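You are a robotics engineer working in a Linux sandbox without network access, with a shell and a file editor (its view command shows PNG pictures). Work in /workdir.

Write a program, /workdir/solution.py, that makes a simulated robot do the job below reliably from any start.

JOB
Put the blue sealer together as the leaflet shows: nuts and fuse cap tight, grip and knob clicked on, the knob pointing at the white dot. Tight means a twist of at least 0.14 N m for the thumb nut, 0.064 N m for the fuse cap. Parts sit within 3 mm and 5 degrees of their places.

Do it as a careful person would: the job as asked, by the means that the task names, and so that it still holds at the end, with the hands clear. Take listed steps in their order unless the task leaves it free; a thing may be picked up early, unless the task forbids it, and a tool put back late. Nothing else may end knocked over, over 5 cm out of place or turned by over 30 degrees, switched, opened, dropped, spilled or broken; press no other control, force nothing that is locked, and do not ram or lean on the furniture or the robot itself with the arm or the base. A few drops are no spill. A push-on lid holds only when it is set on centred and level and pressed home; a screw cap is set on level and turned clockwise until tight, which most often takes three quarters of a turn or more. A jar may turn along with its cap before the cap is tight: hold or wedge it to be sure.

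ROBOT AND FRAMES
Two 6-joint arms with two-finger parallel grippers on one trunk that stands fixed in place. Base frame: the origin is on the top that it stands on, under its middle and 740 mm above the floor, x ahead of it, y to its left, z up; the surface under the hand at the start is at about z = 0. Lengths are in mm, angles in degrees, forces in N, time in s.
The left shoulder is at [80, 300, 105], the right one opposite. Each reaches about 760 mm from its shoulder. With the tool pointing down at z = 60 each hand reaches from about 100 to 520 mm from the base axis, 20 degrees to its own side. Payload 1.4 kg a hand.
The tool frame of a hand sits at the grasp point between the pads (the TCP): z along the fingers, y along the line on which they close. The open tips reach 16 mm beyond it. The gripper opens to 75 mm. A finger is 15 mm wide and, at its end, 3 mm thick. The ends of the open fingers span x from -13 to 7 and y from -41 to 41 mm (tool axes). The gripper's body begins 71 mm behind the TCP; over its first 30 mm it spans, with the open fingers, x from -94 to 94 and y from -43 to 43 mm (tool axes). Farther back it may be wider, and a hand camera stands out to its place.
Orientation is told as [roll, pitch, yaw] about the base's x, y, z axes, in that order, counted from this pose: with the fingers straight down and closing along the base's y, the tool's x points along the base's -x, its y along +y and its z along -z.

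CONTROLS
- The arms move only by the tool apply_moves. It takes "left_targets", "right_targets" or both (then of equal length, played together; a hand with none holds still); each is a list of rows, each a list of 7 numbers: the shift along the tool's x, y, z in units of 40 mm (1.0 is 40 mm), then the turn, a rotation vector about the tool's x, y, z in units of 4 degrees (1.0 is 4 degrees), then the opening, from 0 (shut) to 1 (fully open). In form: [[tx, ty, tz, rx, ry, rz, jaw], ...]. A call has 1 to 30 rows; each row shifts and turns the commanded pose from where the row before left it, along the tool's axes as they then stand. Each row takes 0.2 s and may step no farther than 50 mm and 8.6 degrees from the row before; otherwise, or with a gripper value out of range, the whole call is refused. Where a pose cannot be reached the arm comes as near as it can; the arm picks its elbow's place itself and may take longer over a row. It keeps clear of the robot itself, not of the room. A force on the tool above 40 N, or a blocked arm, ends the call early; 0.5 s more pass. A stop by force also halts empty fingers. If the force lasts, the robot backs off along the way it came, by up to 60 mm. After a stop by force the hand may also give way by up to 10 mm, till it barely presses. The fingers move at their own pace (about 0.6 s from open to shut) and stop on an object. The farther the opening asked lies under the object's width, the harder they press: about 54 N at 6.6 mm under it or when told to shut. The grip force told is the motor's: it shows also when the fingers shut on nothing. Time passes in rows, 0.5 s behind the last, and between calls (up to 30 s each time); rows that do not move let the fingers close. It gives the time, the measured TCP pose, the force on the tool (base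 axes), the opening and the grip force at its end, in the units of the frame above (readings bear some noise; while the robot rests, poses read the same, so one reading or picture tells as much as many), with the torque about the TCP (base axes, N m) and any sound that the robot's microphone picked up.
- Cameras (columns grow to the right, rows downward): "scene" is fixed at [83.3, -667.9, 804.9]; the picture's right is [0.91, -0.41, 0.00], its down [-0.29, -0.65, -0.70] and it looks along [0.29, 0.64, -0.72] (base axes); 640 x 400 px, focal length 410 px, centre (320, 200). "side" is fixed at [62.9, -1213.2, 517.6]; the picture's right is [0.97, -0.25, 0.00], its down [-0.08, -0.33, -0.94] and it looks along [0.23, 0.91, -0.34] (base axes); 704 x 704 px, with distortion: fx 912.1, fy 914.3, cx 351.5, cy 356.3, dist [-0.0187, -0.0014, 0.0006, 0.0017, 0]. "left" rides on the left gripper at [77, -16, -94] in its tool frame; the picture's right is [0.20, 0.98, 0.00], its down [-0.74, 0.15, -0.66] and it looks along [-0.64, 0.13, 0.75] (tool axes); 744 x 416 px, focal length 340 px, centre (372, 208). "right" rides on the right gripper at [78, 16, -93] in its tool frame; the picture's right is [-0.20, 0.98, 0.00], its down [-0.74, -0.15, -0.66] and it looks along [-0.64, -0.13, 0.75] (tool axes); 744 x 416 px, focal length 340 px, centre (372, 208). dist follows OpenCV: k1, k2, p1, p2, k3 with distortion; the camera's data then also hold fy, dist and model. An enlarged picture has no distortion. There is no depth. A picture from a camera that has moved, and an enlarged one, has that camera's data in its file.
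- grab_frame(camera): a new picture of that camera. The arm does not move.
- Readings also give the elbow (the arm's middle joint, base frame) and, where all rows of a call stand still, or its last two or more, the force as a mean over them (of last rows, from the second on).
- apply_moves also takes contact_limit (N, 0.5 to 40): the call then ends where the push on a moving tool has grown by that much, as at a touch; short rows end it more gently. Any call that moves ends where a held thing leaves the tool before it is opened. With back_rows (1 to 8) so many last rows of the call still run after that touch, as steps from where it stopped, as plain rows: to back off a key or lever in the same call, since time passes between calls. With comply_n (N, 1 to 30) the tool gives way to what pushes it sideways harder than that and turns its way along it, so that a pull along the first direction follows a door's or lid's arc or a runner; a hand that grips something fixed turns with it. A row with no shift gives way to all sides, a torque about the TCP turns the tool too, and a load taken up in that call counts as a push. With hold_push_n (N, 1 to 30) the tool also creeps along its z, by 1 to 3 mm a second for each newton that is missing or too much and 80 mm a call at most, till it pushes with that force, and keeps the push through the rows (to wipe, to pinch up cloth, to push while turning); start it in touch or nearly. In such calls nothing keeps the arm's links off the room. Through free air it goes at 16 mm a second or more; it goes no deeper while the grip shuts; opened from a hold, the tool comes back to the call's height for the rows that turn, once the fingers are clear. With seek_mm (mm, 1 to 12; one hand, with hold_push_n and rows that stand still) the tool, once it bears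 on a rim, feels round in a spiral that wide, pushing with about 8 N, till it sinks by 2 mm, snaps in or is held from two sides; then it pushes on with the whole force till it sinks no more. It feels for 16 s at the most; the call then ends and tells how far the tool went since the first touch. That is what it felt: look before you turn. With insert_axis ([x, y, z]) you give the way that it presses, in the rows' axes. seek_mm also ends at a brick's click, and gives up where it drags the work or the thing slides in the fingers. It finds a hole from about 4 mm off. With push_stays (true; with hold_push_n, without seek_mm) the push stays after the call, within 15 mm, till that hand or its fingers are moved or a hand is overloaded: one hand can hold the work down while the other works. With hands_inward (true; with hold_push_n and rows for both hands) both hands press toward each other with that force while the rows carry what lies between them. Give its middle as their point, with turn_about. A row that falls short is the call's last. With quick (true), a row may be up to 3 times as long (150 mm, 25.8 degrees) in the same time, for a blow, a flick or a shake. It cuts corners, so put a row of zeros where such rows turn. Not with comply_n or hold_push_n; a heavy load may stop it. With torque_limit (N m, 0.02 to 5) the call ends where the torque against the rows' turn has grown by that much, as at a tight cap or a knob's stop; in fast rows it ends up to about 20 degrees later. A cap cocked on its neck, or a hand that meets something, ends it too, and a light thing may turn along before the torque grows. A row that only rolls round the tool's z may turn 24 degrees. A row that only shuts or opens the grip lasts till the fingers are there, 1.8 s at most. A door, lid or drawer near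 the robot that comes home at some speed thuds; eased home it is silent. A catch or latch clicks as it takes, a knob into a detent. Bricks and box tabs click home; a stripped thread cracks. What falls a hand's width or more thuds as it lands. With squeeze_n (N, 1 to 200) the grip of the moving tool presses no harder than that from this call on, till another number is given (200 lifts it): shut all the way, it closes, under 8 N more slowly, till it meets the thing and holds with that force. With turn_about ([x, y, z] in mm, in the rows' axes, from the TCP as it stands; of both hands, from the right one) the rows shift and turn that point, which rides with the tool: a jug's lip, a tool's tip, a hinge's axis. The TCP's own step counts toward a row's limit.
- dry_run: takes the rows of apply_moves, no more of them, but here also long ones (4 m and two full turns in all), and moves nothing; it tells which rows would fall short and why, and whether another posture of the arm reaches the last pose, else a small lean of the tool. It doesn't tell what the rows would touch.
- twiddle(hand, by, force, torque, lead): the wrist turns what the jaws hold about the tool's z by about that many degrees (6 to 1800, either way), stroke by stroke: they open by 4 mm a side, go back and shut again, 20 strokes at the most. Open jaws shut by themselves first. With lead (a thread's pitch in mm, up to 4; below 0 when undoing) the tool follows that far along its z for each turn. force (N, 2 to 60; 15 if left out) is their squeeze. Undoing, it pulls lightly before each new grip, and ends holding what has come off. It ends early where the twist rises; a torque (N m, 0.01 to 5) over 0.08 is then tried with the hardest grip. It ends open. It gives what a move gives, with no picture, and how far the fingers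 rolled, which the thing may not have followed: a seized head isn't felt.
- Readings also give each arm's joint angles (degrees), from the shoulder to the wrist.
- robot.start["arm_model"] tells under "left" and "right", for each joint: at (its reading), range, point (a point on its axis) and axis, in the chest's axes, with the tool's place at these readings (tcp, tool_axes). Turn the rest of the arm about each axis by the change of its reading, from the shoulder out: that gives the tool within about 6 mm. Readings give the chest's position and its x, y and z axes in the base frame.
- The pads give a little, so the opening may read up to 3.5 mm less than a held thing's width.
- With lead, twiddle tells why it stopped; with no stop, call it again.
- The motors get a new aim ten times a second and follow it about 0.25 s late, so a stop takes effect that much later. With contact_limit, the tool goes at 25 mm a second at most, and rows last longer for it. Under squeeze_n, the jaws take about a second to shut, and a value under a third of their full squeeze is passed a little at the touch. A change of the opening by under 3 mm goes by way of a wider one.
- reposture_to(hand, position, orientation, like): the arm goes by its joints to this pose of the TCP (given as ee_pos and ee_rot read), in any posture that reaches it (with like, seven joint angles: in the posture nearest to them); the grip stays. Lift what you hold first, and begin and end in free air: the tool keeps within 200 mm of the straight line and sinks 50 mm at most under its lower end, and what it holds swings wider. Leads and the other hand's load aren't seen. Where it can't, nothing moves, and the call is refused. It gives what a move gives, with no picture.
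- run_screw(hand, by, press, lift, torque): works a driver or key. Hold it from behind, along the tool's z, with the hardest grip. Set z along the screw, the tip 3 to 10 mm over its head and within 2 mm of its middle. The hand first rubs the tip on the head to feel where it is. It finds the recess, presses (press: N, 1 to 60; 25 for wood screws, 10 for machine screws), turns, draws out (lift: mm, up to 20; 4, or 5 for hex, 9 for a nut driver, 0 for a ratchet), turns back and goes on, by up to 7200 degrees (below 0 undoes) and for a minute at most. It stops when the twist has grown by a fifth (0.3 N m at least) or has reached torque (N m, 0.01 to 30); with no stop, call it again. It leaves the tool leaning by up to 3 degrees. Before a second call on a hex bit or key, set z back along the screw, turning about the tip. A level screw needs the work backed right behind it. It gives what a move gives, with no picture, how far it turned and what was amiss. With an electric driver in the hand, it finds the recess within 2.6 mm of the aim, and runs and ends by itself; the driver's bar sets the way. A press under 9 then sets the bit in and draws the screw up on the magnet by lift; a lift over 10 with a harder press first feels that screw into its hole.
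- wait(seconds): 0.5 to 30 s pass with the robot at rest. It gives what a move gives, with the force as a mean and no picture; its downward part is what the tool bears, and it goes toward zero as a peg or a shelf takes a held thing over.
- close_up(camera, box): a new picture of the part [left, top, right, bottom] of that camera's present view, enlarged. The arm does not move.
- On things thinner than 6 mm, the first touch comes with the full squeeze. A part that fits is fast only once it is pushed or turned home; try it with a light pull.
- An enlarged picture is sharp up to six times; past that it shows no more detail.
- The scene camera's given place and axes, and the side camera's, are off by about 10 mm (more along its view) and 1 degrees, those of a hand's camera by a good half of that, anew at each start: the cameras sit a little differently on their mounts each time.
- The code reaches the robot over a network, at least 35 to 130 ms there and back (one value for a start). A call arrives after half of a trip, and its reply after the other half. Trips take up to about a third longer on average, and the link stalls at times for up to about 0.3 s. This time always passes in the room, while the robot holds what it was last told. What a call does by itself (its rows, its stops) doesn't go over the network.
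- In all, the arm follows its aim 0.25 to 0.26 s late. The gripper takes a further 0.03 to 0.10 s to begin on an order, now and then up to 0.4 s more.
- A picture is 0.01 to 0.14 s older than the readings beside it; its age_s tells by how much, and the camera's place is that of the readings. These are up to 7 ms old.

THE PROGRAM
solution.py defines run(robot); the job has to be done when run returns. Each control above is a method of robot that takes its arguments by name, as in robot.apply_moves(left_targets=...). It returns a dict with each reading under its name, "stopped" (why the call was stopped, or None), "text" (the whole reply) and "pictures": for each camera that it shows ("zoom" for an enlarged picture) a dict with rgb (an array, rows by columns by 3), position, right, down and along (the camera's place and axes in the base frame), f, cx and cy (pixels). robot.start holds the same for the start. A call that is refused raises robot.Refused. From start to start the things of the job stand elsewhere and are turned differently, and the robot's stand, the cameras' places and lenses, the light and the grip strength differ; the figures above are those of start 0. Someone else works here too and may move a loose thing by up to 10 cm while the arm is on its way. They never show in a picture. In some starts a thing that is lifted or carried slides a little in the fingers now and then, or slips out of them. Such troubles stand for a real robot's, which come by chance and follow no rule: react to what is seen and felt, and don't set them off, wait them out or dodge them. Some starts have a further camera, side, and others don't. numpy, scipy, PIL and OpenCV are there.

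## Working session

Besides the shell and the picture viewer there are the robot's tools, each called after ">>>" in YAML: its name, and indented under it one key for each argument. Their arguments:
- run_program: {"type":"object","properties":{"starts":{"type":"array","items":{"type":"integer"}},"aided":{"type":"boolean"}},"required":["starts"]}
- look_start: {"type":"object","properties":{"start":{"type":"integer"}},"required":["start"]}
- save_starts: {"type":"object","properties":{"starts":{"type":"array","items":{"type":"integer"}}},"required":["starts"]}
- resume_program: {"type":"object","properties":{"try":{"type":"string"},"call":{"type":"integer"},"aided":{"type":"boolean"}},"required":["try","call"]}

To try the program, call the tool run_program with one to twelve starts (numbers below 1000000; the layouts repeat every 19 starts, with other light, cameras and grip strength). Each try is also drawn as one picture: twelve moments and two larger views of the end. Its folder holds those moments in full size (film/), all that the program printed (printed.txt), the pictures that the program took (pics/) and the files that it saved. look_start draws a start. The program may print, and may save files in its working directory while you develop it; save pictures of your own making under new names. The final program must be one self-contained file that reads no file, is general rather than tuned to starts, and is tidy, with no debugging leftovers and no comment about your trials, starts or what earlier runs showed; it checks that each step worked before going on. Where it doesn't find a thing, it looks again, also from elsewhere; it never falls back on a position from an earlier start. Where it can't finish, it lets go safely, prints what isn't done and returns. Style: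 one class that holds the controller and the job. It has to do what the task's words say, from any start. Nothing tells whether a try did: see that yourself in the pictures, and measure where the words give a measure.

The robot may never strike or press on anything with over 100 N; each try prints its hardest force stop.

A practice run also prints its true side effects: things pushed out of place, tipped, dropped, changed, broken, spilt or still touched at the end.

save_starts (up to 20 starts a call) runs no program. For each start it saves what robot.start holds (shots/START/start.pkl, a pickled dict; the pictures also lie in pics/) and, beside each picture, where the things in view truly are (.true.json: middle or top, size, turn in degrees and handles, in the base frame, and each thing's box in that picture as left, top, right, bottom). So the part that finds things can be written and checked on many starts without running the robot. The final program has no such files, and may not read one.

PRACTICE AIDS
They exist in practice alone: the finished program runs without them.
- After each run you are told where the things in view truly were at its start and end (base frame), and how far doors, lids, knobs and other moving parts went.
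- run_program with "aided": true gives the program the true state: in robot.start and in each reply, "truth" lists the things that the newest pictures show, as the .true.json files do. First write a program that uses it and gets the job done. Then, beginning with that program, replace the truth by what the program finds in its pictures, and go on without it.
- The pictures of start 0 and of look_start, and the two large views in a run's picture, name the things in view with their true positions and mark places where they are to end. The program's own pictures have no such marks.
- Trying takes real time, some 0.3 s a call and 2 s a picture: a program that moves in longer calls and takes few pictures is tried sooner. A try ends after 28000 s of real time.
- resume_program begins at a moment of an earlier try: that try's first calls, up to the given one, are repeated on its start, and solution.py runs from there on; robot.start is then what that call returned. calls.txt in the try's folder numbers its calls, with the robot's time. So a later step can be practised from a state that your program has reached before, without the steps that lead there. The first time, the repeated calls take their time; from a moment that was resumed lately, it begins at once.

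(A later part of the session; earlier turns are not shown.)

```bash
cd /workdir; cat src/c_models.py src/d_job.py
```

```text
# ---------------------------------------------------------------- models

def hand_bodies(opening):
    """The fingers and the gripper's body in the tool's frame."""
    tip = [(3.8, 0, 16.3), (-4.7, 0, 16.3), (5.55, 2.75, 15), (-4.7, 2.75, 15)]
    knee = [(8.4, 0.1, -11.9), (5.9, 7.35, -11.9), (-27.3, 0.1, -11.9), (-27.3, 6.35, -11.9)]
    root = [(6.95, 3.25, -50.9), (6.95, 22.6, -50.9), (-62.7, 3.25, -50.9), (-62.7, 12, -50.9)]
    slide = [(x, y, z) for x, wide in ((9, 24), (-95, 12)) for y in (1.5, wide) for z in (-53, -72)]
    bodies = [box((-95, 24), (-46, 46), (-90, -67))]
    for side in (1, -1):
        for corners, tint in ((tip + knee, "black"), (knee + root, "black"), (slide, None)):
            bodies.append(solid(np.add(corners, (0, opening / 2, 0)) * (1, side, 1), tint))
    return bodies


def base_bodies():
    """The sealer's base. Origin: on its top, midway between the terminals; x to the hinge, y to the back."""
    bodies = [box((-125, 165), (-40, 39.9), (-47.5, 0), "blue", 4.3), box((-85, 85.9), (-88, -30), (-47.5, 0), "blue", 4.3),
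              box((-73, 73), (-9.6, 9.6), (0, 4)), rod((-58, -62, 0), 7.95, 0, 16, "unblue", 0.3),
              disc((-58, -62, 16), 3.75), rod((55, -62, 0), 2.95, 0, 11.5, "any", 1),
              disc((55, -82, 0), 2.5, "white"), disc((5, -72, 0.3), 4, "red")]
    for side in (-1, 1):
        cheek = [(145 + 12 * np.cos(a), y * side, 27.7 + 12 * np.sin(a)) for a in np.linspace(0, np.pi, 19) for y in (15, 23)]
        bodies += [rod((92 * side, 0, 0), 7.9, 0, 8, "white", 0.4), rod((92 * side, 0, 0), 2.4, 8, 24.4, "brass", 0.7),
                   rod((0, 25.5 * side, 0), 2.4, 0, 18.6, "any", 0.7),
                   rod((52 * side, 25.5, 0), 2.4, 0, 6.2, "any", 1), rod((52 * side, -25.5, 0), 2.4, 0, 6.2, "any", 1),
                   box((145 + 12 * side, 145 + 15.5 * side), (-15, 15), (0, 27)),
                   solid(cheek + [(x, y * side, 0) for x in (133, 157) for y in (15, 23)], "any", creases=True),
                   disc((145, 15 * side, 27.7), 3.5, axis=Y), disc((145, 23 * side, 27.7), 3.5, axis=Y)]
    return bodies


BASE, BASE_HEIGHT = base_bodies(), 50
LINK_BODIES = {1: [box((-38, 38), (-38, 38), (-20, 300))], 2: [box((-35, 280), (-38, 38), (-35, 98))],
               3: [box((-35, 105), (-38, 38), (-110, 0))], 6: [box((-98, 0), (-50, 50), (-205, -67)), box((0, 104), (-42, 42), (-135, -78))]}
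STAND = [box((-55, 55), (-55, 55), (0, 900))] + [box((15, 105), (y - 45, y + 45), (0, 140)) for y in (-300, 300)]

LEAFLET = [box((0, 1), (-210, 210), (6, 307), "white"), box((2, 160), (-208, 208), (0, 305))]

LEANING = turn(Y, 30)
NEXT_PLACE = [box((0, 200), (-500, 0), (0, 320))]
BOARD = [box((-100, 100), (-55, 55), (0, 8), "brass", 0.7), rod((-60, -30, 0), 8.7, 8, 20, "any", 0.4, creases=True),
         box((39.5, 60), (-23, 8), (8, 20), "any", creases=True), box((46, 54), (-45.5, -34), (8, 13.4), "any")] + [
    box((x - 4.8, x + 4.8), (20.5, 50), (8, 19.1), "any", creases=True) for x in (-55.3, 55.3)]
UP, TIP = np.array([0, 0, 1.0]), 16.3


def kind_of(name, bodies, period, width, pinches, depth, entry, drop=0.0, rests=(SAME,), way=UP, squeeze=200, twist=0.0, clicks=False):
    """A kind of part. It stands on its origin, looks the same after a turn by `period` and rests as `rests` say.
    It is pinched across its `width` at one of the `pinches`, with the fingertips `depth` beyond. It comes to
    its place against `way`, can first touch `entry` short of it and is let go `drop` short of it."""
    low, high = corners_of(bodies).min(0), corners_of(bodies).max(0)
    radius, long = (high - low)[1:].max() / 2, high[0] - low[0] > 50
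    count = int((high - low)[0 if long else 2] / radius)
    inset = np.eye(3)[0 if long else 2] * ((high - low) / 2 - radius).clip(0)
    yaws = [0] if period < 360 else [0, 180] if long else np.arange(0, 360, 15)
    at, yaw, skew, tilt, lean = grid(range(len(pinches)), yaws, (0, -15, 15) if long else [0],
                                     np.arange(-50, 31, 10) if long else np.arange(-180, 180, 10), (0, -10, 10, -20, 20)).T
    points = np.array(pinches, float)[at.astype(int)]
    tips = points[:, Z] - low[Z] - depth * np.cos(np.radians(tilt))
    sideways = abs(np.sin(np.radians(lean)))
    rise = (np.maximum(3.3, 1.2 + (width / 2 + 5.5) * sideways) + 4.7 * abs(np.sin(np.radians(tilt))) - tips).clip(0)
    grasps = shift(*(points + np.outer(rise, UP)).T) @ turn(Z, yaw + skew) @ turn(Y, tilt) @ turn(X, lean) @ DOWN @ shift(z=depth - TIP)
    holds = (lean == 0) | (tips + rise + width / 2 * sideways < high[Z] - low[Z] - 1)
    return SimpleNamespace(
        name=name, bodies=bodies, period=period, width=width, entry=entry, drop=drop, rests=rests, way=way, squeeze=squeeze,
        twist=twist, clicks=clicks, ends=grid([low[X], high[X]] if period else [0], [0], [0]), long=long, low=low, high=high, turns=turn(Z, np.arange(0, 360, max(period, 15))),
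        balls=beads((low + high) / 2 - inset, (low + high) / 2 + inset, radius, count), grasps=grasps[holds],
        rough=((lean != 0) | (skew != 0))[holds], awkward=(abs(points[:, X]) / 60 + abs(lean) / 8 + abs(skew) / 10)[holds])


def along(z, *xs):
    return [(x, 0, z) for x in sorted({*xs, *np.negative(xs)})]


BAR = kind_of("insulating bar", [box((-70, 70), (-7, 7), (0, 14), "red", 0.7)], 180, 14, along(10, 0, 15, 30, 45, 58), 3, 4)
ELEMENT = kind_of("heating element", [box((-84, 84), (-2, 2), (6.6, 7.3), "any", weight=0.3)] + [
    body for x in (-92, 92) for body in (rod((x, 0, 0), 7.9, 0, 8, "red", 0.4), disc((x, 0, 8), 3.2))],
    180, 4, along(7, 0, 18, 36), 3.5, 16.4, drop=5, rests=(shift(z=14), SAME))
NUT = kind_of("thumb nut", [lathe((0, 0, 0), [(10.4, 8.3), (11, 8.9), (11, 16.4), (10, 18)], "brass"),
                            rod((0, 0, 0), 6.1, 0, 8.3, "brass"), disc((0, 0, 18), 2.8), disc((0, 0, 18), 10, weight=0.5)],
              0, 21.4, [(0, 0, 13)], 4, 9.6, drop=4.6, twist=0.14)
COVER = kind_of("strip cover", [box((-68, 68), (-12.3, 12.3), (0, 17), "brass", 0.1, creases=True),
                                box((-68, 68), (-20.5, 20.5), (0, 1), "brass")], 180, 24.6, along(12, 0, 15, 30, 45, 58), 4, 18.6)
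STRIP = kind_of("clamp strip", [box((-65, 65), (-10, 10), (0, 8), "any", 0.3, creases=True)] + [
    disc((x, 0, 8), 2.9, weight=3) for x in (-52, 0, 52)], 180, 20, along(6.5, 0, 15, 30, 45, 57), 3, 17.6, drop=13.6)
FUSE = kind_of("fuse", [rod((0, 0, 0), 2.95, 0, 32, "any", 0.4, creases=True)], 0, 6, [(0, 0, 27)], 4, 14, squeeze=12)
KNOB = kind_of("timer knob", [lathe((0, 0, 0), [(13.2, 1), (13.1, 16), (12.7, 16.6)], "any", weight=0.3), disc((0, 0, 16.6), 13, "white"),
                              rod((0, 0, 0), 14.2, 0, 1, "any", weight=0.3), box((-1.15, 1.15), (-12, -0.1), (16.6, 16.9), "red", weight=3)],
               360, 26, [(0, 0, 11)], 4.5, 10.5, clicks=True)
CAP = kind_of("fuse cap", [lathe((0, 0, 0), [(10, 0), (10, 18), (9.25, 22)], "black"), disc((0, 0, 22), 9, weight=0.5)],
              0, 19.6, [(0, 0, 16)], 5, 22, drop=2, twist=0.064)
LEVER = kind_of("pressure arm", [box((-143, 143), (-14, 14), (18, 36), "blue", 2.5), box((-75, 55), (-9, 9), (0, 18)),
                                 rod((132.5, 0, 10), 10, -14, 14, "blue", axis=Y), rod((-122.5, 0, 0), 3, 36, 46, "unblue", 1, weight=6),
                                 disc((132.5, -14, 10), 3.5, axis=Y), disc((132.5, 14, 10), 3.5, axis=Y)],
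                360, 28, along(29, 0, 20, 40, 60), 6, 22)
PIN = kind_of("hinge pin", [lathe((0, 0, 0), [(8.1, -14), (8.9, -13.2), (8.9, -0.8), (8.1, 0)], "black", axis=X),
                            lathe((0, 0, 0), [(3, 0), (3, 48.2), (2, 50)], "any", axis=X, weight=0.3)],
              360, 17.8, [(-8.5, 0, 0)], 4, 50, drop=1, rests=(shift(7, 0, 8.8) @ turn(Y, 7),), way=np.array([0, -1.0, 0]))
PIN.turns = turn(X, [0, -15, 15, -30, 30])
GRIP = kind_of("palm grip", [lathe((0, 0, 0), [(19.3, 13), (19.85, 15), (19.85, 20), (18.5, 22.6), (12, 25.2), (3, 26)], "black"),
                             rod((0, 0, 0), 15.5, 0, 13, "black")], 0, 39.6, [(0, 0, 17.5)], 4.5, 10, clicks=True)

# The leaflet's steps: each part with its place on the base.
STEPS = [(BAR, SAME), (ELEMENT, shift(z=8)), (NUT, shift(92, 0, 16)), (NUT, shift(-92, 0, 16)), (COVER, SAME),
         (STRIP, shift(0, 25.5, 1)), (STRIP, shift(0, -25.5, 1)), (NUT, shift(0, 25.5, 9)), (NUT, shift(0, -25.5, 9)),
         (FUSE, shift(-58, -62, 2)), (KNOB, shift(55, -62, 1)), (CAP, shift(-58, -62, 12)), (LEVER, shift(12.5, 0, 17.7)),
         (PIN, shift(145, -23, 27.7) @ turn(Z, 90)), (GRIP, shift(-110, 0, 53.7))]


def pointed(view, pose):
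    """The knob's pose, turned so that its pointer lies where a picture shows red."""
    poses = pose @ turn(Z, np.arange(0, 360, 4))
    colours = sample(view.rgb, project(view, apply(poses, grid([0], np.arange(-9, -3), [16.8]))))
    return poses[cv2.GaussianBlur((np.log(colours + 8) @ TINTS["red"]).mean(1), (1, 5), 0).argmax()]

# ---------------------------------------------------------------- the job

FULL_OPENING = 75.0
ROW_MM, ROW_DEGREES = 42.0, 7.5
SAFE_HEIGHT = 65.0  # above whatever may lie unseen on the table
PARKED = np.array([0, -45, 15, -10, 0, 0.0])
FRICTION = np.array([0.25, 0.52, 0.46, 0.37, 0.35, 0.34])  # how far each joint trails its command
RUN_UP = np.array([0.75, 0.9, 0.9, -0.9, -0.8, 0.8])  # the way from just above a posture into it


class Setback(Exception):
    """A step did not work out and has to be tried anew."""


@dataclass(eq=False)
class Part:
    """A part that is not yet in its place: where it lies, if that is known, or how it is held."""
    kind: SimpleNamespace
    pose: np.ndarray = None
    in_hand: np.ndarray = None
    lost_at: np.ndarray = None


class SealerAssembly:
    """Drives both arms through the assembly."""

    def __init__(self, robot):
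        self.robot, self.reply = robot, robot.start
        self.random = np.random.default_rng(1)
        self.aim = {hand: read_tool(self.reply, hand) for hand in SIDES}
        self.jaw = dict.fromkeys(SIDES, FULL_OPENING)
        self.roots, self.offsets = dict(ROOTS), {hand: np.zeros(6) for hand in SIDES}
        self.sag, self.arrivals = {hand: np.zeros(6) for hand in SIDES}, dict.fromkeys(SIDES, 0)
        self.mount = {hand: self.told_mount(hand) for hand in SIDES}
        self.load = dict.fromkeys(SIDES)
        self.base, self.sealer, self.fixtures = None, list(BASE), []
        self.parts = [Part(kind) for kind, _ in STEPS]
        self.first_mount, self.mistakes, self.survey_views, self.clicks = None, [], [], 0
        self.limits = np.array([(-200, -390, 90), (570, 390, 800)], float)

    def note(self, *words):
        pass

    # -------- state

    def told_mount(self, hand):
        picture = self.robot.start["pictures"][hand]
        camera = shift(*picture["position"])
        camera[:3, :3] = Rotation.from_matrix(np.transpose([picture[k] for k in ("right", "down", "along")])).as_matrix()
        return inverse(self.aim[hand]) @ camera

    def joints(self, hand):
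        return read_joints(self.reply, hand) + self.offsets[hand]

    def tool(self, hand):
        return tool_at(self.roots[hand], self.joints(hand))

    def opening(self, hand):
        return self.reply[hand + "_grip_width"]

    def call(self, control, **arguments):
        try:
            reply = getattr(self.robot, control)(**arguments)
        except self.robot.Refused as refusal:
            raise Setback(f"{control} was refused: {refusal}") from refusal
        if "left_ee_pos" in reply:
            self.reply = reply
        self.clicks += "click" in str(reply.get("heard"))
        return reply

    # -------- what is in the way

    def things(self, without=()):
        """The bodies and pose of everything that stands in the room."""
        loose = [(part.kind.bodies, part.pose) for part in self.parts if part.pose is not None and part not in without]
        bench = [] if self.base is None else [(self.sealer, self.base), (NEXT_PLACE, shift(470, self.base[1, 3] - 440) @ LEANING)]
        return [(STAND, SAME)] + self.fixtures + loose + bench

    def gaps(self, middles, radii, without=(), floor=True):
        """How far balls stay from the things, the walls and the table; beyond 30 mm, only roughly."""
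        gaps = np.minimum(middles - self.limits[0], self.limits[1] - middles)[..., :2 + floor].min(-1) - radii
        radii = np.broadcast_to(radii, gaps.shape)
        for bodies, pose in self.things(without):
            corners = corners_of(bodies)
            near = length(middles - apply(pose, corners.mean(0))) - radii < length(corners - corners.mean(0)).max() + 30
            points, gap, radius = apply(inverse(pose), middles[near]), gaps[near], radii[near]
            for body in bodies:
                beyond = abs(points - body.middle) - body.half
                gap = np.minimum(gap, length(beyond.clip(0)) + beyond.max(1).clip(None, 0) - radius)
            gaps[near] = gap
        return gaps

    def clearance(self, hand, joints, opening, load=(), without=(), other=None):
        """How far the arm, in each of the given postures, stays from everything; below zero where it can't be there."""
        joints = np.atleast_2d(joints)
        within = self.leeway(hand, joints) > 1
        middles, radii = arm_balls(hand, self.roots[hand], joints[within], opening, load)
        upper_arm, wrist = len(LINK_BALLS[1]), sum(len(LINK_BALLS[link]) for link in (1, 2, 3))
        gaps = np.c_[np.full((len(middles), upper_arm), np.inf), self.gaps(middles[:, upper_arm:], radii[upper_arm:], without)]
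        others, sizes = arm_balls(OTHER[hand], self.roots[OTHER[hand]], self.joints(OTHER[hand]) if other is None else other, FULL_OPENING)
        big = radii > 8
        apart = cdist(middles[:, big].reshape(-1, 3), others[sizes > 8]) - sizes[sizes > 8]
        gaps[:, big] = np.minimum(gaps[:, big], apart.min(1).reshape(-1, big.sum()) - radii[big] - 25)
        for i in range(upper_arm + 4):
            gaps[:, wrist:] = np.minimum(gaps[:, wrist:], length(middles[:, wrist:] - middles[:, i:i + 1]) - radii[wrist:] - radii[i])
        result = np.full(len(joints), -np.inf)
        result[within] = gaps.min(1)
        return result

    def height(self, hand, joints, load=()):
        """How far above the table a hand and its load stay."""
        middles, radii = arm_balls(hand, self.roots[hand], joints, self.jaw[hand], load)
        return (middles[..., Z] - radii).min(-1)

    def leeway(self, hand, joints):
        """How many degrees a posture keeps from the ends of the joints' travel."""
        read = joints - self.offsets[hand]
        return np.nan_to_num(np.minimum(read - LOWEST, HIGHEST - read).min(-1), nan=-1)

    def load_balls(self, hand):
        part = self.load[hand]
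        return () if part is None else np.c_[apply(part.in_hand, part.kind.balls[:, :3]), part.kind.balls[:, 3]]

    # -------- moving

    def play(self, hand, poses, **options):
        """Commands the tool through poses (as the robot reads them), in rows as long as may be."""
< truncated lines 245-302 >
...es, each joint aimed ahead by as much as sag and friction hold it back.
        Tells why it was stopped, if it was."""
        aims, trailing, heading = [], self.joints(hand), np.zeros(6)
        for posture in postures:
            moved = abs(posture - trailing) > 0.08
            heading, trailing = np.where(moved, np.sign(posture - trailing), heading), np.where(moved, posture, trailing)
            aims.append(posture + self.sag[hand] + FRICTION * heading - self.offsets[hand])
        return self.play(hand, tool_at(ROOTS[hand], np.clip(aims, LOWEST, HIGHEST)), **options)

    def steer(self, hand, postures, **options):
        stopped = self.lead(hand, postures, **options)
        if stopped and "left the tool" in stopped and self.load[hand] is None:
            stopped = self.lead(hand, postures[-1:], **options)
        if stopped:
            raise Setback(f"the {hand} arm was stopped: {stopped}")

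    def glide(self, hand, *tools, pace=4.0):
        """Moves the tool on straight lines through poses, by `pace` mm or degrees a row."""
        path = [self.tool(hand)]
        for tool in tools:
            step = step_between(path[-1], tool)
            count = int(max(length(step[:3]), length(step[3:])) / pace) + 1
            path += list(path[-1] @ nudge(np.outer(np.arange(1, count + 1) / count, step)))
        self.steer(hand, [self.posture(hand, tool) for tool in path[1:]])

    def arrive(self, hand, tool, within, points=((0, 0, 0),)):
        """Brings the tool to a pose near by, so that some points of it come within a distance of their places.
        The joints stick and have backlash, so they always come up to their angles from the same side."""
        goal = self.posture(hand, tool)
        places = apply(tool_at(self.roots[hand], goal), points)
        for attempt in range(6):
            self.steer(hand, goal - np.outer([1, 1, 2 / 3, 1 / 3, 0], RUN_UP))
            self.arrivals[hand] += 1
            self.sag[hand] += (goal - self.joints(hand)) / min(self.arrivals[hand], 3)
            miss = length((apply(self.tool(hand), points) - places) * [1, 1, 0.5]).max()
            self.note("arrive", attempt, miss, self.sag[hand].copy())
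            if miss < within * (1 + attempt / 8):
                break

    def grip(self, hand, opening, **options):
        self.jaw[hand] = min(opening, FULL_OPENING)
        self.play(hand, [self.aim[hand]], **options)

    # -------- looking

    def blockers(self, hand, tool, opening):
        """What may block the sight of a hand's camera: its own fingers first, then the arms."""
        other = links(self.roots[OTHER[hand]], self.joints(OTHER[hand]))
        own = links(self.roots[hand], joints_for(self.roots[hand], tool))
        return ([(hand_bodies(opening), tool, 1.0), (LINK_BODIES[1], own[1], 0), (hand_bodies(self.opening(OTHER[hand])), other[6], 2.0)]
                + [(bodies, other[link], 0) for link, bodies in LINK_BODIES.items()])

    def look(self, hand, at=None):
        """A new picture from a hand's camera, enlarged round the given points."""
        camera = self.tool(hand) @ self.mount[hand]
        if at is None:
            picture = self.call("grab_frame", camera=hand)["pictures"][hand]
        else:
            whole = make_view(self.robot.start["pictures"][hand], camera)
            pixels = project(whole, at).clip(0, whole.size)
            half = whole.size / 2 * np.clip((np.ptp(pixels, axis=0) / whole.size).max(), 0.25, 1)
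            middle = ((pixels.min(0) + pixels.max(0)) / 2).clip(half, whole.size - half)
            picture = self.call("close_up", camera=hand, box=[round(x) for x in (*middle - half, *middle + half)])["pictures"]["zoom"]
        view = make_view(picture, camera, self.blockers(hand, self.tool(hand), self.opening(hand)))
        view.hand, view.read = hand, read_joints(self.reply, hand)
        return view

    def park(self, hand):
        if abs(self.joints(hand) - PARKED).max() > 8:
            self.go(hand, PARKED)

    def vantage(self, hand, points, distance, worth=None, unlike=(), across=False):
        """A posture from which a hand's camera sees the points well, from above or `across` the other camera's
        line of sight, and how well it sees each. Postures far from those in `unlike` are preferred."""
        count = 5000 if across else 2500
        worth = np.ones(len(points)) if worth is None else worth
        lens = make_view(self.robot.start["pictures"][hand], self.mount[hand], [(hand_bodies(self.jaw[hand]), SAME, 4.0)])
        pixels = grid(np.arange(4, lens.size[0], 8), np.arange(4, lens.size[1], 8))
        rays = np.c_[(pixels - lens.centre) / lens.focal, np.ones(len(pixels))]
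        free = np.pad(in_sight(lens, apply(lens.camera, 400 * rays)).reshape(lens.size // 8), 1)
        aims = points[self.random.choice(len(points), count, p=worth / worth.sum())]
        azimuth = np.degrees(np.arctan2(aims[:, 1] - 300 * SIDES[hand], aims[:, 0] - 60))
        pitch, lean, roll, right, down, far = self.random.uniform(
            (-60, -45 - 20 * across, -112, -0.5, -0.5, distance[0]), (15, 45 + 20 * across, 112, 0.5, -0.1, distance[1]), (count, 6)).T
        tools = turn(Z, azimuth) @ turn(Y, pitch) @ turn(X, lean) @ turn(Z, roll) @ DOWN
        sights = unit(np.c_[right, down, np.ones(count)]) * far[:, None]
        tools = shift(*(aims - apply(tools @ lens.camera, sights[:, None])[:, 0]).T) @ tools
        joints = joints_for(self.roots[hand], tools)
        reached = ((joints > LOWEST + 8) & (joints < HIGHEST - 8)).all(1) & (tools[:, Z, 3] > SAFE_HEIGHT + 25)
        joints, cameras = joints[reached], tools[reached] @ lens.camera
        local = apply(inverse(cameras), points)
        u, v = np.moveaxis(((local[..., :2] / local[..., 2:].clip(1) * lens.focal + lens.centre) // 8 + 1).clip(0, np.array(free.shape) - 1).astype(int), -1, 0)
        steep = (cameras[:, None, 2, 3] - points[:, 2]) / length(local)
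        angle = (steep - 0.4) / 0.4
        if across:
            other = unit(place_of(self.tool(OTHER[hand]) @ self.mount[OTHER[hand]]) - points)
            angle = length(np.cross(unit(place_of(cameras)[:, None] - points), other)) ** 2 * np.interp(steep, [0.15, 0.35, 0.6, 0.9], [0, 1, 1, 0.5])
        quality = free[u, v] * angle.clip(0, 1) * (np.mean(distance) / length(local)).clip(0, 1) ** (2 - across)
        liking = 1 - abs(joints - self.joints(hand)).max(1) / 900
        if len(unlike):
            liking = np.min([length((joints - other) * [1, 1, 1, 1, 1, 0.5]).clip(0, 70) for other in unlike], 0)
        ranked = np.argsort(-(quality @ worth) * liking)[:700]
        ranked = ranked[self.clearance(hand, joints[ranked], self.jaw[hand], self.load_balls(hand)) > 20][:40 if across else 10]
        if not len(ranked):
            raise Setback("there is no place to look from")
        arms = self.blockers(hand, self.tool(hand), self.jaw[hand])[2:] + [(*thing, 0) for thing in self.things(self.parts)]
        for i in ranked:
            lens.camera = cameras[i]
            lens.blockers = arms + [(LINK_BODIES[1], links(self.roots[hand], joints[i])[1], 0)]
            quality[i] *= in_sight(lens, points + UP)
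        best = max(ranked, key=lambda i: quality[i] @ worth * liking[i])
        return joints[best], quality[best]

    # -------- calibration

    def calibrate_mount(self, hand):
        """Finds where a hand's camera sits from the way it sees the fingers."""
        fingers = hand_bodies(self.opening(hand))
        tips = [(x, y, z) for x, z in ((0, 28), (0, -25)) for y in (-52, 52)]
        views = [self.look(hand), self.look(hand, apply(self.tool(hand), tips))]
        for view in views:
            view.camera, view.blockers = self.mount[hand], []
        shifts = grid(*[np.arange(-18, 18.1, 1.5)] * 3, [0], [0], [0])
        tool, score = fit(views, fingers, SAME, (6, 6, 6, 0.35, 0.35, 0.35), 10, search(views[:1], fingers, SAME, shifts, 2.5)[0])
        if score < 0.4:
            raise Setback("the fingers were not made out")
        self.mount[hand] = inverse(tool) @ self.mount[hand]

    def locate_base(self, view):
        """The base's pose in a picture, wherever it stands, or None."""
        slack = (40, 40, 40, 6, 6, 6)

        def merit(pose):
            return likeness(view, self.sealer, pose) * (abs(pose[2, 3] - BASE_HEIGHT) < 45 and pose[2, 2] > 0.98)

        if self.base is not None:
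            pose = fit([view], self.sealer, self.base, slack, 8)[0]
            if merit(pose) > 0.5:
                return pose
        blueness = LOGS[cv2.blur(view.rgb, (7, 7))] @ TINTS["blue"]
        blue = cv2.morphologyEx(np.uint8(blueness - np.median(blueness) > 0.5), cv2.MORPH_CLOSE, np.ones((11, 11)))
        thickness = cv2.distanceTransform(blue, cv2.DIST_L2, 3)
        middle = on_level(view, np.array(np.unravel_index(thickness.argmax(), thickness.shape)[::-1]), 35)
        pixel = view.focal / length(middle - place_of(view.camera))
        guesses = shift(*middle[:2], BASE_HEIGHT) @ turn(Z, np.arange(0, 360, 7.5)) @ shift(-15, 30)
        coarse = [search([view], BASE[:2], guess, steps_round(guess, view, spaced(64, 8), spaced(30, 30), along=spaced(104, 8)), 5 * pixel, 60)
                  for guess in guesses]
        found = []
        for guess, _ in sorted(coarse, key=lambda result: -result[1])[:6]:
            for bodies, size in ((BASE[:2], 4), (self.sealer, 3), (self.sealer, 1.5)):
                steps = steps_round(guess, view, spaced(2 * size, size), spaced(6 * size, 3 * size), spaced(size, size), spaced(size, size / 2))
                guess = search([view], bodies, guess, steps, 0.8 * size * pixel)[0]
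            found.append(fit([view], self.sealer, guess, slack, 10)[0])
        pose = max(found, key=merit)
        self.note("base", merit(pose))
        return pose if merit(pose) > 0.45 else None

    def calibrate_arms(self, poses, sightings, views):
        """Finds the errors of the arms, and the poses of things on the table, that explain the sightings best.
        A sighting is a view, the number of a thing, some points of it and the pose in which the camera saw it."""
        spread = np.r_[1, 1, 1, 3, 2, 3, 0.5, 0.3, 0.5, 0.35, 0.35, 0.35, 15, 6, 4, 0.7, 0.7, 0.01]
        hands, reads, things, marks, seen = map(np.array, zip(*[
            (view.hand, view.read, thing, mark, apply(pose, mark)[0]) for view, thing, points, pose in sightings for mark in points]))
        first = {hand: read_joints(self.robot.start, hand) for hand in SIDES}

        def adopt(values):
            for hand, (offsets, mount, root) in zip(SIDES, (values[:36].reshape(2, 18) * spread).reshape(2, 3, 6)):
                self.offsets[hand], self.mount[hand] = offsets, nudge(mount) @ self.first_mount[hand]
                self.roots[hand] = ROOTS[hand] @ nudge(root)
            x, y, yaw = values[36:].reshape(-1, 3).T * 50
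            return shift(*(place_of(poses) + np.c_[x, y, 0 * x]).T) @ turn(Z, yaw) @ shift(*-place_of(poses).T) @ poses

        def misfit(values):
            points, misfits = apply(adopt(values)[things], marks[:, None]), [values]
            for hand in SIDES:
                mine = hands == hand
                tools = tool_at(self.roots[hand], np.vstack([first[hand], reads[mine]]) + self.offsets[hand])
                expected = apply(inverse(tools[1:] @ self.mount[hand]), points[mine])[:, 0]
                misfits += [(place_of(tools[0]) - self.robot.start[hand + "_ee_pos"]) / 4,
                            ((unit(expected) - unit(seen[mine])) * length(seen[mine])[:, None]).ravel()]
            return np.concatenate(misfits)

        solution = least_squares(misfit, np.zeros(36 + 3 * len(poses)), loss="soft_l1", f_scale=2, max_nfev=25)
        poses = adopt(solution.x)
        self.note("misfit", len(sightings), np.sqrt(np.mean(solution.fun[len(solution.x):] ** 2)), np.median(abs(solution.fun[len(solution.x):])))
        for view in views:
            tool = tool_at(self.roots[view.hand], view.read + self.offsets[view.hand])
            view.camera, view.blockers[0] = tool @ self.mount[view.hand], (hand_bodies(FULL_OPENING), tool, 1.5)
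        return poses

    def calibrate(self):
        """Finds the base and looks at it from several postures of each arm."""
        for hand in SIDES:
            self.play(hand, [shift(z=25) @ self.aim[hand]])
            self.park(hand)
            self.calibrate_mount(hand)
        self.first_mount, sightings, views = dict(self.mount), [], self.survey_views
        table = grid(np.arange(250, 500, 40), np.arange(-300, 420, 40), [BASE_HEIGHT])
        unseen = np.ones(len(table))
        for hand in SIDES:
            tried = []
            while sum(view.hand == hand for view, *_ in sightings) < 4:
                if len(tried) > 12:
                    raise Setback("the base was not found")
                if self.base is None:
                    joints, quality = self.vantage(hand, table, (300, 450), unseen)
                    unseen *= 1 - 0.7 * quality
                else:
                    top = apply(self.base, grid([-125, -60, 20, 90, 160], [-85, -40, 0, 40], [0]))
                    joints, _ = self.vantage(hand, top, (180, 400), unlike=tried)
                tried.append(joints)
                self.go(hand, joints)
                views.append(self.look(hand))
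                pose = self.locate_base(views[-1])
                if pose is not None:
                    sightings.append((views[-1], 0, marks_of(BASE), inverse(views[-1].camera) @ pose))
                    self.base, = self.calibrate_arms(levelled(pose, BASE_HEIGHT)[None], sightings, views)
            self.park(hand)

    def recalibrate(self, views):
        """Calibrates the arms anew, with all things that have been found as landmarks."""
        parts = [part for part in self.parts if part.pose is not None and part.kind.name not in (PIN.name, FUSE.name)]
        things = [(BASE, self.base), *self.fixtures, *((part.kind.bodies, part.pose) for part in parts)]
        sightings = []
        for number, ((bodies, pose), part) in enumerate(zip(things, [None] * (len(things) - len(parts)) + parts)):
            slack = (10, 10, 10, 2, 2, 2) if part is None else (5, 5, 1, 0.3, 0.3, 2)
            for view in best_views(self.screened(views, [part], bodies), bodies, pose, 16 if part is None else 5):
                guess = search([view], bodies, pose, steps_round(pose, view, spaced(9, 1.5)), 1.3)[0]
                guess = fit([view], bodies, guess, slack, 5)[0]
                if likeness(view, bodies, guess) > 0.5:
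                    sightings.append((view, number, marks_of(bodies), inverse(view.camera) @ guess))
        self.base, *poses = self.calibrate_arms(np.array([pose for _, pose in things]), sightings, views)
        self.fixtures = [(bodies, poses.pop(0)) for bodies, _ in self.fixtures]
        for part in parts:
            part.pose = poses.pop(0)
```

```bash
cd /workdir; sed -n 120,192p src/d_job.py; cat src/e_find.py
```

```text
    def load_balls(self, hand):
        part = self.load[hand]
        return () if part is None else np.c_[apply(part.in_hand, part.kind.balls[:, :3]), part.kind.balls[:, 3]]

    # -------- moving

    def play(self, hand, poses, **options):
        """Commands the tool through poses (as the robot reads them), in rows as long as may be."""
        rows, stretch = [], 3 if options.get("quick") else 1
        for pose in poses:
            step = step_between(self.aim[hand], pose)
            count = int(max(length(step[:3]) / (ROW_MM + 6), length(step[3:]) / (ROW_DEGREES + 0.8)) / stretch) + 1
            for waypoint in self.aim[hand] @ nudge(np.outer(np.arange(1, count + 1) / count, step)):
                rows.append([*map(float, step_between(self.aim[hand], waypoint) / [40, 40, 40, 4, 4, 4]), self.jaw[hand] / FULL_OPENING])
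                self.aim[hand] = waypoint
        for first in range(0, len(rows), 30):
            reply = self.call("apply_moves", **{hand + "_targets": rows[first:first + 30]}, **options)
            if reply["stopped"] or any("out of reach" in key for key in reply):
                self.aim[hand] = read_tool(reply, hand)
                return reply["stopped"] or "out of reach"
        return None

    def route(self, hand, goal):
        """Postures that lead to the goal, straight or by way of another, as clear of things as its ends allow."""
        start, load = self.joints(hand), self.load_balls(hand)
        opening = max(self.opening(hand), self.jaw[hand])
        ends = self.clearance(hand, np.array([start, goal]), opening, load)
        margin = np.minimum(np.nan_to_num(ends[0], neginf=-1e9) - 2 + np.arange(33), ends[1] - 2 + np.arange(33)[::-1])
        wildness = np.linspace(0, 1, 300)[:, None] ** 0.75
        vias = (start + goal) / 2 + wildness * (self.random.normal(size=(300, 6)) * [30, 45, 45, 40, 30, 30] - [0, 25, 5, -10, 0, 0])
        vias[1:] = vias[1:].clip(LOWEST + 8, HIGHEST - 8)
        room = self.clearance(hand, vias, opening, load)
        floor = np.linspace(*self.height(hand, np.array([start, goal]), load), 33).clip(None, SAFE_HEIGHT) - 3
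        for needed in (np.minimum(margin, 15), np.minimum(margin, 6)):
            for via in vias[room >= needed[16]]:
                path = np.vstack([np.linspace(start, via, 17)[:-1], np.linspace(via, goal, 17)])
                if (self.height(hand, path, load) >= floor).all() and all(
                        (self.clearance(hand, path[some], opening, load) >= needed[some]).all() for some in (np.s_[4::4], np.s_[1:])):
                    return path
        raise Setback("there is no free way")

    def go(self, hand, goal):
        """Moves through free air to a posture."""
        path = self.route(hand, goal)
        fine = np.vstack([np.linspace(a, b, 6)[1:] for a, b in zip(path, path[1:])])
        poses = tool_at(ROOTS[hand], fine - self.offsets[hand])
        steps = step_between(poses[:-1], poses[1:])
        effort = np.cumsum(np.maximum(length(steps[:, :3]) / ROW_MM, length(steps[:, 3:]) / ROW_DEGREES))
        marks = np.searchsorted(effort, np.linspace(0, effort[-1], int(effort[-1]) + 2)[1:-1])
        stopped = self.play(hand, [*poses[marks + 1], poses[-1]])
        self.sag[hand], self.arrivals[hand] = np.zeros(6), 0
        if stopped:
            raise Setback(f"the {hand} arm was stopped: {stopped}")

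    def posture(self, hand, tool):
        """The posture for a pose of the tool, which is leaned outward if it has to be to get there."""
        x, y, _ = place_of(inverse(self.roots[hand]) @ tool)
        radial = shift(*place_of(tool)) @ turn(Z, np.degrees(np.arctan2(y, x)))
        joints = joints_for(self.roots[hand], radial @ turn(Y, -np.arange(0, 40, 0.5)) @ inverse(radial) @ tool)
        within = self.leeway(hand, joints) > 1.5
        if not within.any():
            raise Setback("a pose is out of reach")
        return joints[within.argmax()]

    def lead(self, hand, postures, **options):
        """Leads the arm through postures, each joint aimed ahead by as much as sag and friction hold it back.
        Tells why it was stopped, if it was."""
        aims, trailing, heading = [], self.joints(hand), np.zeros(6)
        for posture in postures:
            moved = abs(posture - trailing) > 0.08
            heading, trailing = np.where(moved, np.sign(posture - trailing), heading), np.where(moved, posture, trailing)
            aims.append(posture + self.sag[hand] + FRICTION * heading - self.offsets[hand])

    # -------- finding things

    def screened(self, views, without=(), model=None):
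        """The views, with all known things but some counted as blocking the sight."""
        things = [(bodies[:2], pose, 2.0) for bodies, pose in self.things(without) if bodies is not BOARD and bodies[0] is not (model or [None])[0]]
        return [SimpleNamespace(**{**vars(view), "blockers": view.blockers + things}) for view in views]

    def find_leaflet(self, views):
        found = []
        for y in (-100, 0, 100):
            foot = shift(self.base[0, 3] + 110, self.base[1, 3] + y)
            x, y, yaw = grid(spaced(96, 12), spaced(60, 12), spaced(9, 3)).T
            steps = step_between(foot @ LEANING, shift(x, y) @ foot @ turn(Z, yaw) @ LEANING)
            found.append(search(views, LEAFLET[:1], foot @ LEANING, steps, 6))
        pose, score = fit(views, LEAFLET[:1], max(found, key=lambda result: result[1])[0], (9, 9, 3, 0.2, 0.2, 3), 14)
        return pose if score > 0.45 else None

    def find_wall(self, views):
        """How far to the left the table ends at the wall, or None."""
        first = self.base[1, 3] + 200
        flats = flattened(views, ((60, 660), (first, first + 400)), 0, 2)
        lines = -sum(edge_field(logs, TINTS["any"], 1) * share for logs, share in flats).real.mean(1)
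        return first + 2 * np.argmax(lines > 0.9 * lines.max()) if lines.max() > 0.25 else None

    def spot(self, views, bodies, rest, period, area):
        """The poses and scores of what looks like a model that rests on the table, the best first."""
        radius = length(corners_of(bodies)[:, :2]).max()
        guesses = [guess for guess, _ in scan(views, bodies, rest, area, period, 6 if radius > 90 else 30)]
        if period == 360 and radius > 90:
            guesses += [guess @ turn(Z, 180) for guess in guesses]
        yaws = spaced(300 / radius * (radius > 30), 150 / radius)
        x, y, yaw = grid(spaced(7.5, 1.5), spaced(7.5, 1.5), yaws).T
        steps = step_between(rest, shift(x, y) @ turn(Z, yaw) @ rest)

        def mean(sightings):
            scores = sorted(score for score, _, _ in sightings)[-2:]
            return np.mean(scores) * (0.8 + 0.1 * len(scores)) if scores else 0

        def sighting(view, guess):
            guess = pointed(view, guess) if bodies is KNOB.bodies else guess
            pose = fit([view], bodies, guess, (3, 3, 1, 0.3, 0.3, 4), 3, axes=SAME)[0]
            return likeness(view, bodies, pose), pose, view

        found = [[(*search([view], bodies, guess, steps, 1.1)[::-1], view) for view in best_views(views, bodies, guess, 3)] for guess in guesses]
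        found = [[sighting(view, guess) for _, guess, view in sightings] for sightings in sorted(found, key=mean)[-12:] if sightings]
        return [(max(sightings, key=lambda seen: seen[0])[1], mean(sightings)) for sightings in sorted(found, key=mean)[::-1]]

    @property
    def board(self):
        return next((pose for bodies, pose in self.fixtures if bodies is BOARD), None)

    def work_area(self):
        return np.array([(15, self.limits[1, 0] - 20), (self.base[1, 3] - 480, self.limits[1, 1])])

    def doubts(self, kind, pose):
        """How often a close look has shown no such part at this place."""
        return sum(other is kind and length(place_of(pose) - place) < 15 for other, place in self.mistakes)

    def find_parts(self, views, kinds, area, least):
        """Looks through pictures for the parts whose places are not known."""
        for kind in kinds:
            missing = [part for part in self.parts if part.kind is kind and part.pose is None and part.in_hand is None]
            if not missing:
                continue
            seen = self.screened(views)
            found = [result for rest in kind.rests for result in self.spot(seen, kind.bodies, rest, kind.period, area)]
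            if self.board is not None and kind is PIN:
                corners = apply(self.board, corners_of(BOARD[:1]))[:, :2]
                found += self.spot(seen, kind.bodies, shift(z=8) @ kind.rests[0], kind.period, np.c_[corners.min(0), corners.max(0)])
            found = [(pose, score - 0.15 * self.doubts(kind, pose)) for pose, score in found]
            for pose, score in sorted(found, key=lambda result: -result[1]):
                free = self.gaps(apply(pose, kind.balls[[0, -1] if kind is ELEMENT else slice(None), :3]), 0, floor=False).min() > 2
                self.note(kind.name, place_of(pose), score, free)
                if missing and free and score > least:
                    missing.pop().pose = pose

    def look_round(self, hand, cells, unseen):
        """Takes a picture of those cells of the table that have been seen least."""
        self.park(OTHER[hand])
        self.go(hand, self.vantage(hand, cells, (260, 400), unseen + 1e-6)[0])
        return self.look(hand)

    def coverage(self, views, cells):
        """For each cell of the table, how much is left to be seen of it (1: all)."""
        unseen = 1.0 * (self.gaps(cells + 25 * UP, 0, self.parts, floor=False) > 0)
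        for view in self.screened(views, self.parts):
            sight = place_of(view.camera) - cells
            seen = np.min([in_sight(view, cells + corner) for corner in grid([-15, 15], [-15, 15], [12])], 0)
            unseen *= 1 - 0.8 * seen * ((unit(sight)[:, 2] - 0.4) / 0.4).clip(0, 1) * (400 / length(sight)).clip(0, 1) ** 2
        return unseen

    def sweep(self, views, area, count):
        """Adds pictures of a part of the table, about `count` with each hand."""
        cells = grid(*(np.arange(low + 20, high - 10, 25) for low, high in area), [0])
        for hand in sorted(SIDES, key=lambda hand: abs(self.joints(hand) - PARKED).max() < 8):
            mine = cells[:, 1] * SIDES[hand] > -60
            for _ in range(round(2 * count * mine.mean())):
                views.append(self.look_round(hand, cells[mine], self.coverage(views, cells[mine]) ** 2))

    def survey(self):
        """Finds the leaflet, the wall, the board and the parts."""
        views, leaflet, wall = self.survey_views, None, None
        self.limits[:, 1] = -600, max(self.limits[1, 1], self.base[1, 3] + 300)
        for _ in range(4):
            leaflet, wall = self.find_leaflet(self.screened(views)), self.find_wall(self.screened(views))
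            if leaflet is not None and wall is not None:
                break
            self.sweep(views, self.work_area() + [(0, 0), (300, 150)], 1)
        else:
            raise Setback("the leaflet or the wall was not found")
        self.fixtures.append((LEAFLET, leaflet))
        self.limits[1, :2] = leaflet[0, 3] + 200, wall
        self.sweep(views, self.work_area(), 4)
        for least in (0.6, 0.5, 0.4):
            boards = [] if self.board is not None else self.spot(self.screened(views), BOARD, SAME, 360, self.work_area())
            if boards and boards[0][1] > 0.45:
                self.fixtures.append((BOARD, boards[0][0]))
            self.find_parts(views, (LEVER, BAR, ELEMENT, GRIP, NUT, COVER, STRIP, KNOB, CAP, PIN), self.work_area(), least)
            self.recalibrate(views)
            if self.board is not None:
                next(part for part in self.parts if part.kind is FUSE).pose = self.board @ shift(-60, -30, 8)
            if all(part.pose is not None for part in self.parts):
                break
            self.sweep(views, self.work_area(), 2)
        self.limits[0, Z] = 0

    def refind(self, view, part, reach):
        """The pose of a part that lies within `reach` of where it was, and how well the picture shows it."""
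        kind, pose = part.kind, part.pose
        view, = self.screened([view], [part])
        pixel = view.focal / length(place_of(view.camera) - place_of(pose))
        for size in (reach / 6, reach / 18):
            x, y, yaw = grid(spaced(6.1 * size, size), spaced(6.1 * size, size), spaced(4.1 * size * kind.long, size)).T
            middle = shift(*place_of(pose))
            steps = step_between(pose, shift(x, y) @ middle @ turn(Z, yaw) @ inverse(middle) @ pose)
            pose = search([view], kind.bodies, pose, steps, max(1, 0.6 * size * pixel))[0]
        pose = pointed(view, pose) if kind is KNOB else pose
        pose = fit([view], kind.bodies, pose, (3, 3, 1.5, 0.4, 0.4, 4), max(4, 1.2 * pixel), axes=SAME)[0]
        return pose, likeness(view, kind.bodies, pose)

    def examine(self, part, hand):
        """Has a close look at a part from above, to make sure of it and of how it lies."""
        kind = part.kind
        points = apply(part.pose, grid(*np.linspace(kind.low - 6, kind.high + 6, 3).T))
        self.park(OTHER[hand])
        self.go(hand, self.vantage(hand, points, (190, 270))[0])
        view = self.look(hand, points + 12 * unit(points - points.mean(0)))
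        view.part = self.parts.index(part)
        found = [self.refind(view, part, 12)]
        if kind is LEVER:
            part.pose = part.pose @ turn(Z, 180)
            found.append(self.refind(view, part, 12))
        part.pose, score = max(found, key=lambda result: result[1])
        view.pose = part.pose
        self.note("examined", kind.name, [result[1] for result in found], view.n)
        if score < 0.35 - 0.05 * self.doubts(kind, part.pose) and kind is not FUSE:
            self.mistakes.append((kind, place_of(part.pose)))
            part.pose, part.lost_at = None, place_of(part.pose)
        return part.pose is not None

    def locate(self, kind):
        """The loose parts of a kind. If none is known, it is looked for where it was lost, then everywhere."""
        parts, views = [part for part in self.parts if part.kind is kind], []
        for reach, least in ((130, 0.55), (250, 0.5), (900, 0.5), (900, 0.4), (900, 0.35)):
            if any(part.pose is not None for part in parts):
                break
            area = self.work_area()
            if parts[0].lost_at is not None:
                area = (parts[0].lost_at[:2, None] + [-reach, reach]).clip(area[:, :1], area[:, 1:])
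            self.jaw = dict.fromkeys(SIDES, FULL_OPENING)
            self.sweep(views, area, 1 + reach // 250)
            self.find_parts(views, [kind], area, least)
        if all(part.pose is None for part in parts):
            raise Setback(f"the {kind.name} was not found")
        return [part for part in parts if part.pose is not None]
```

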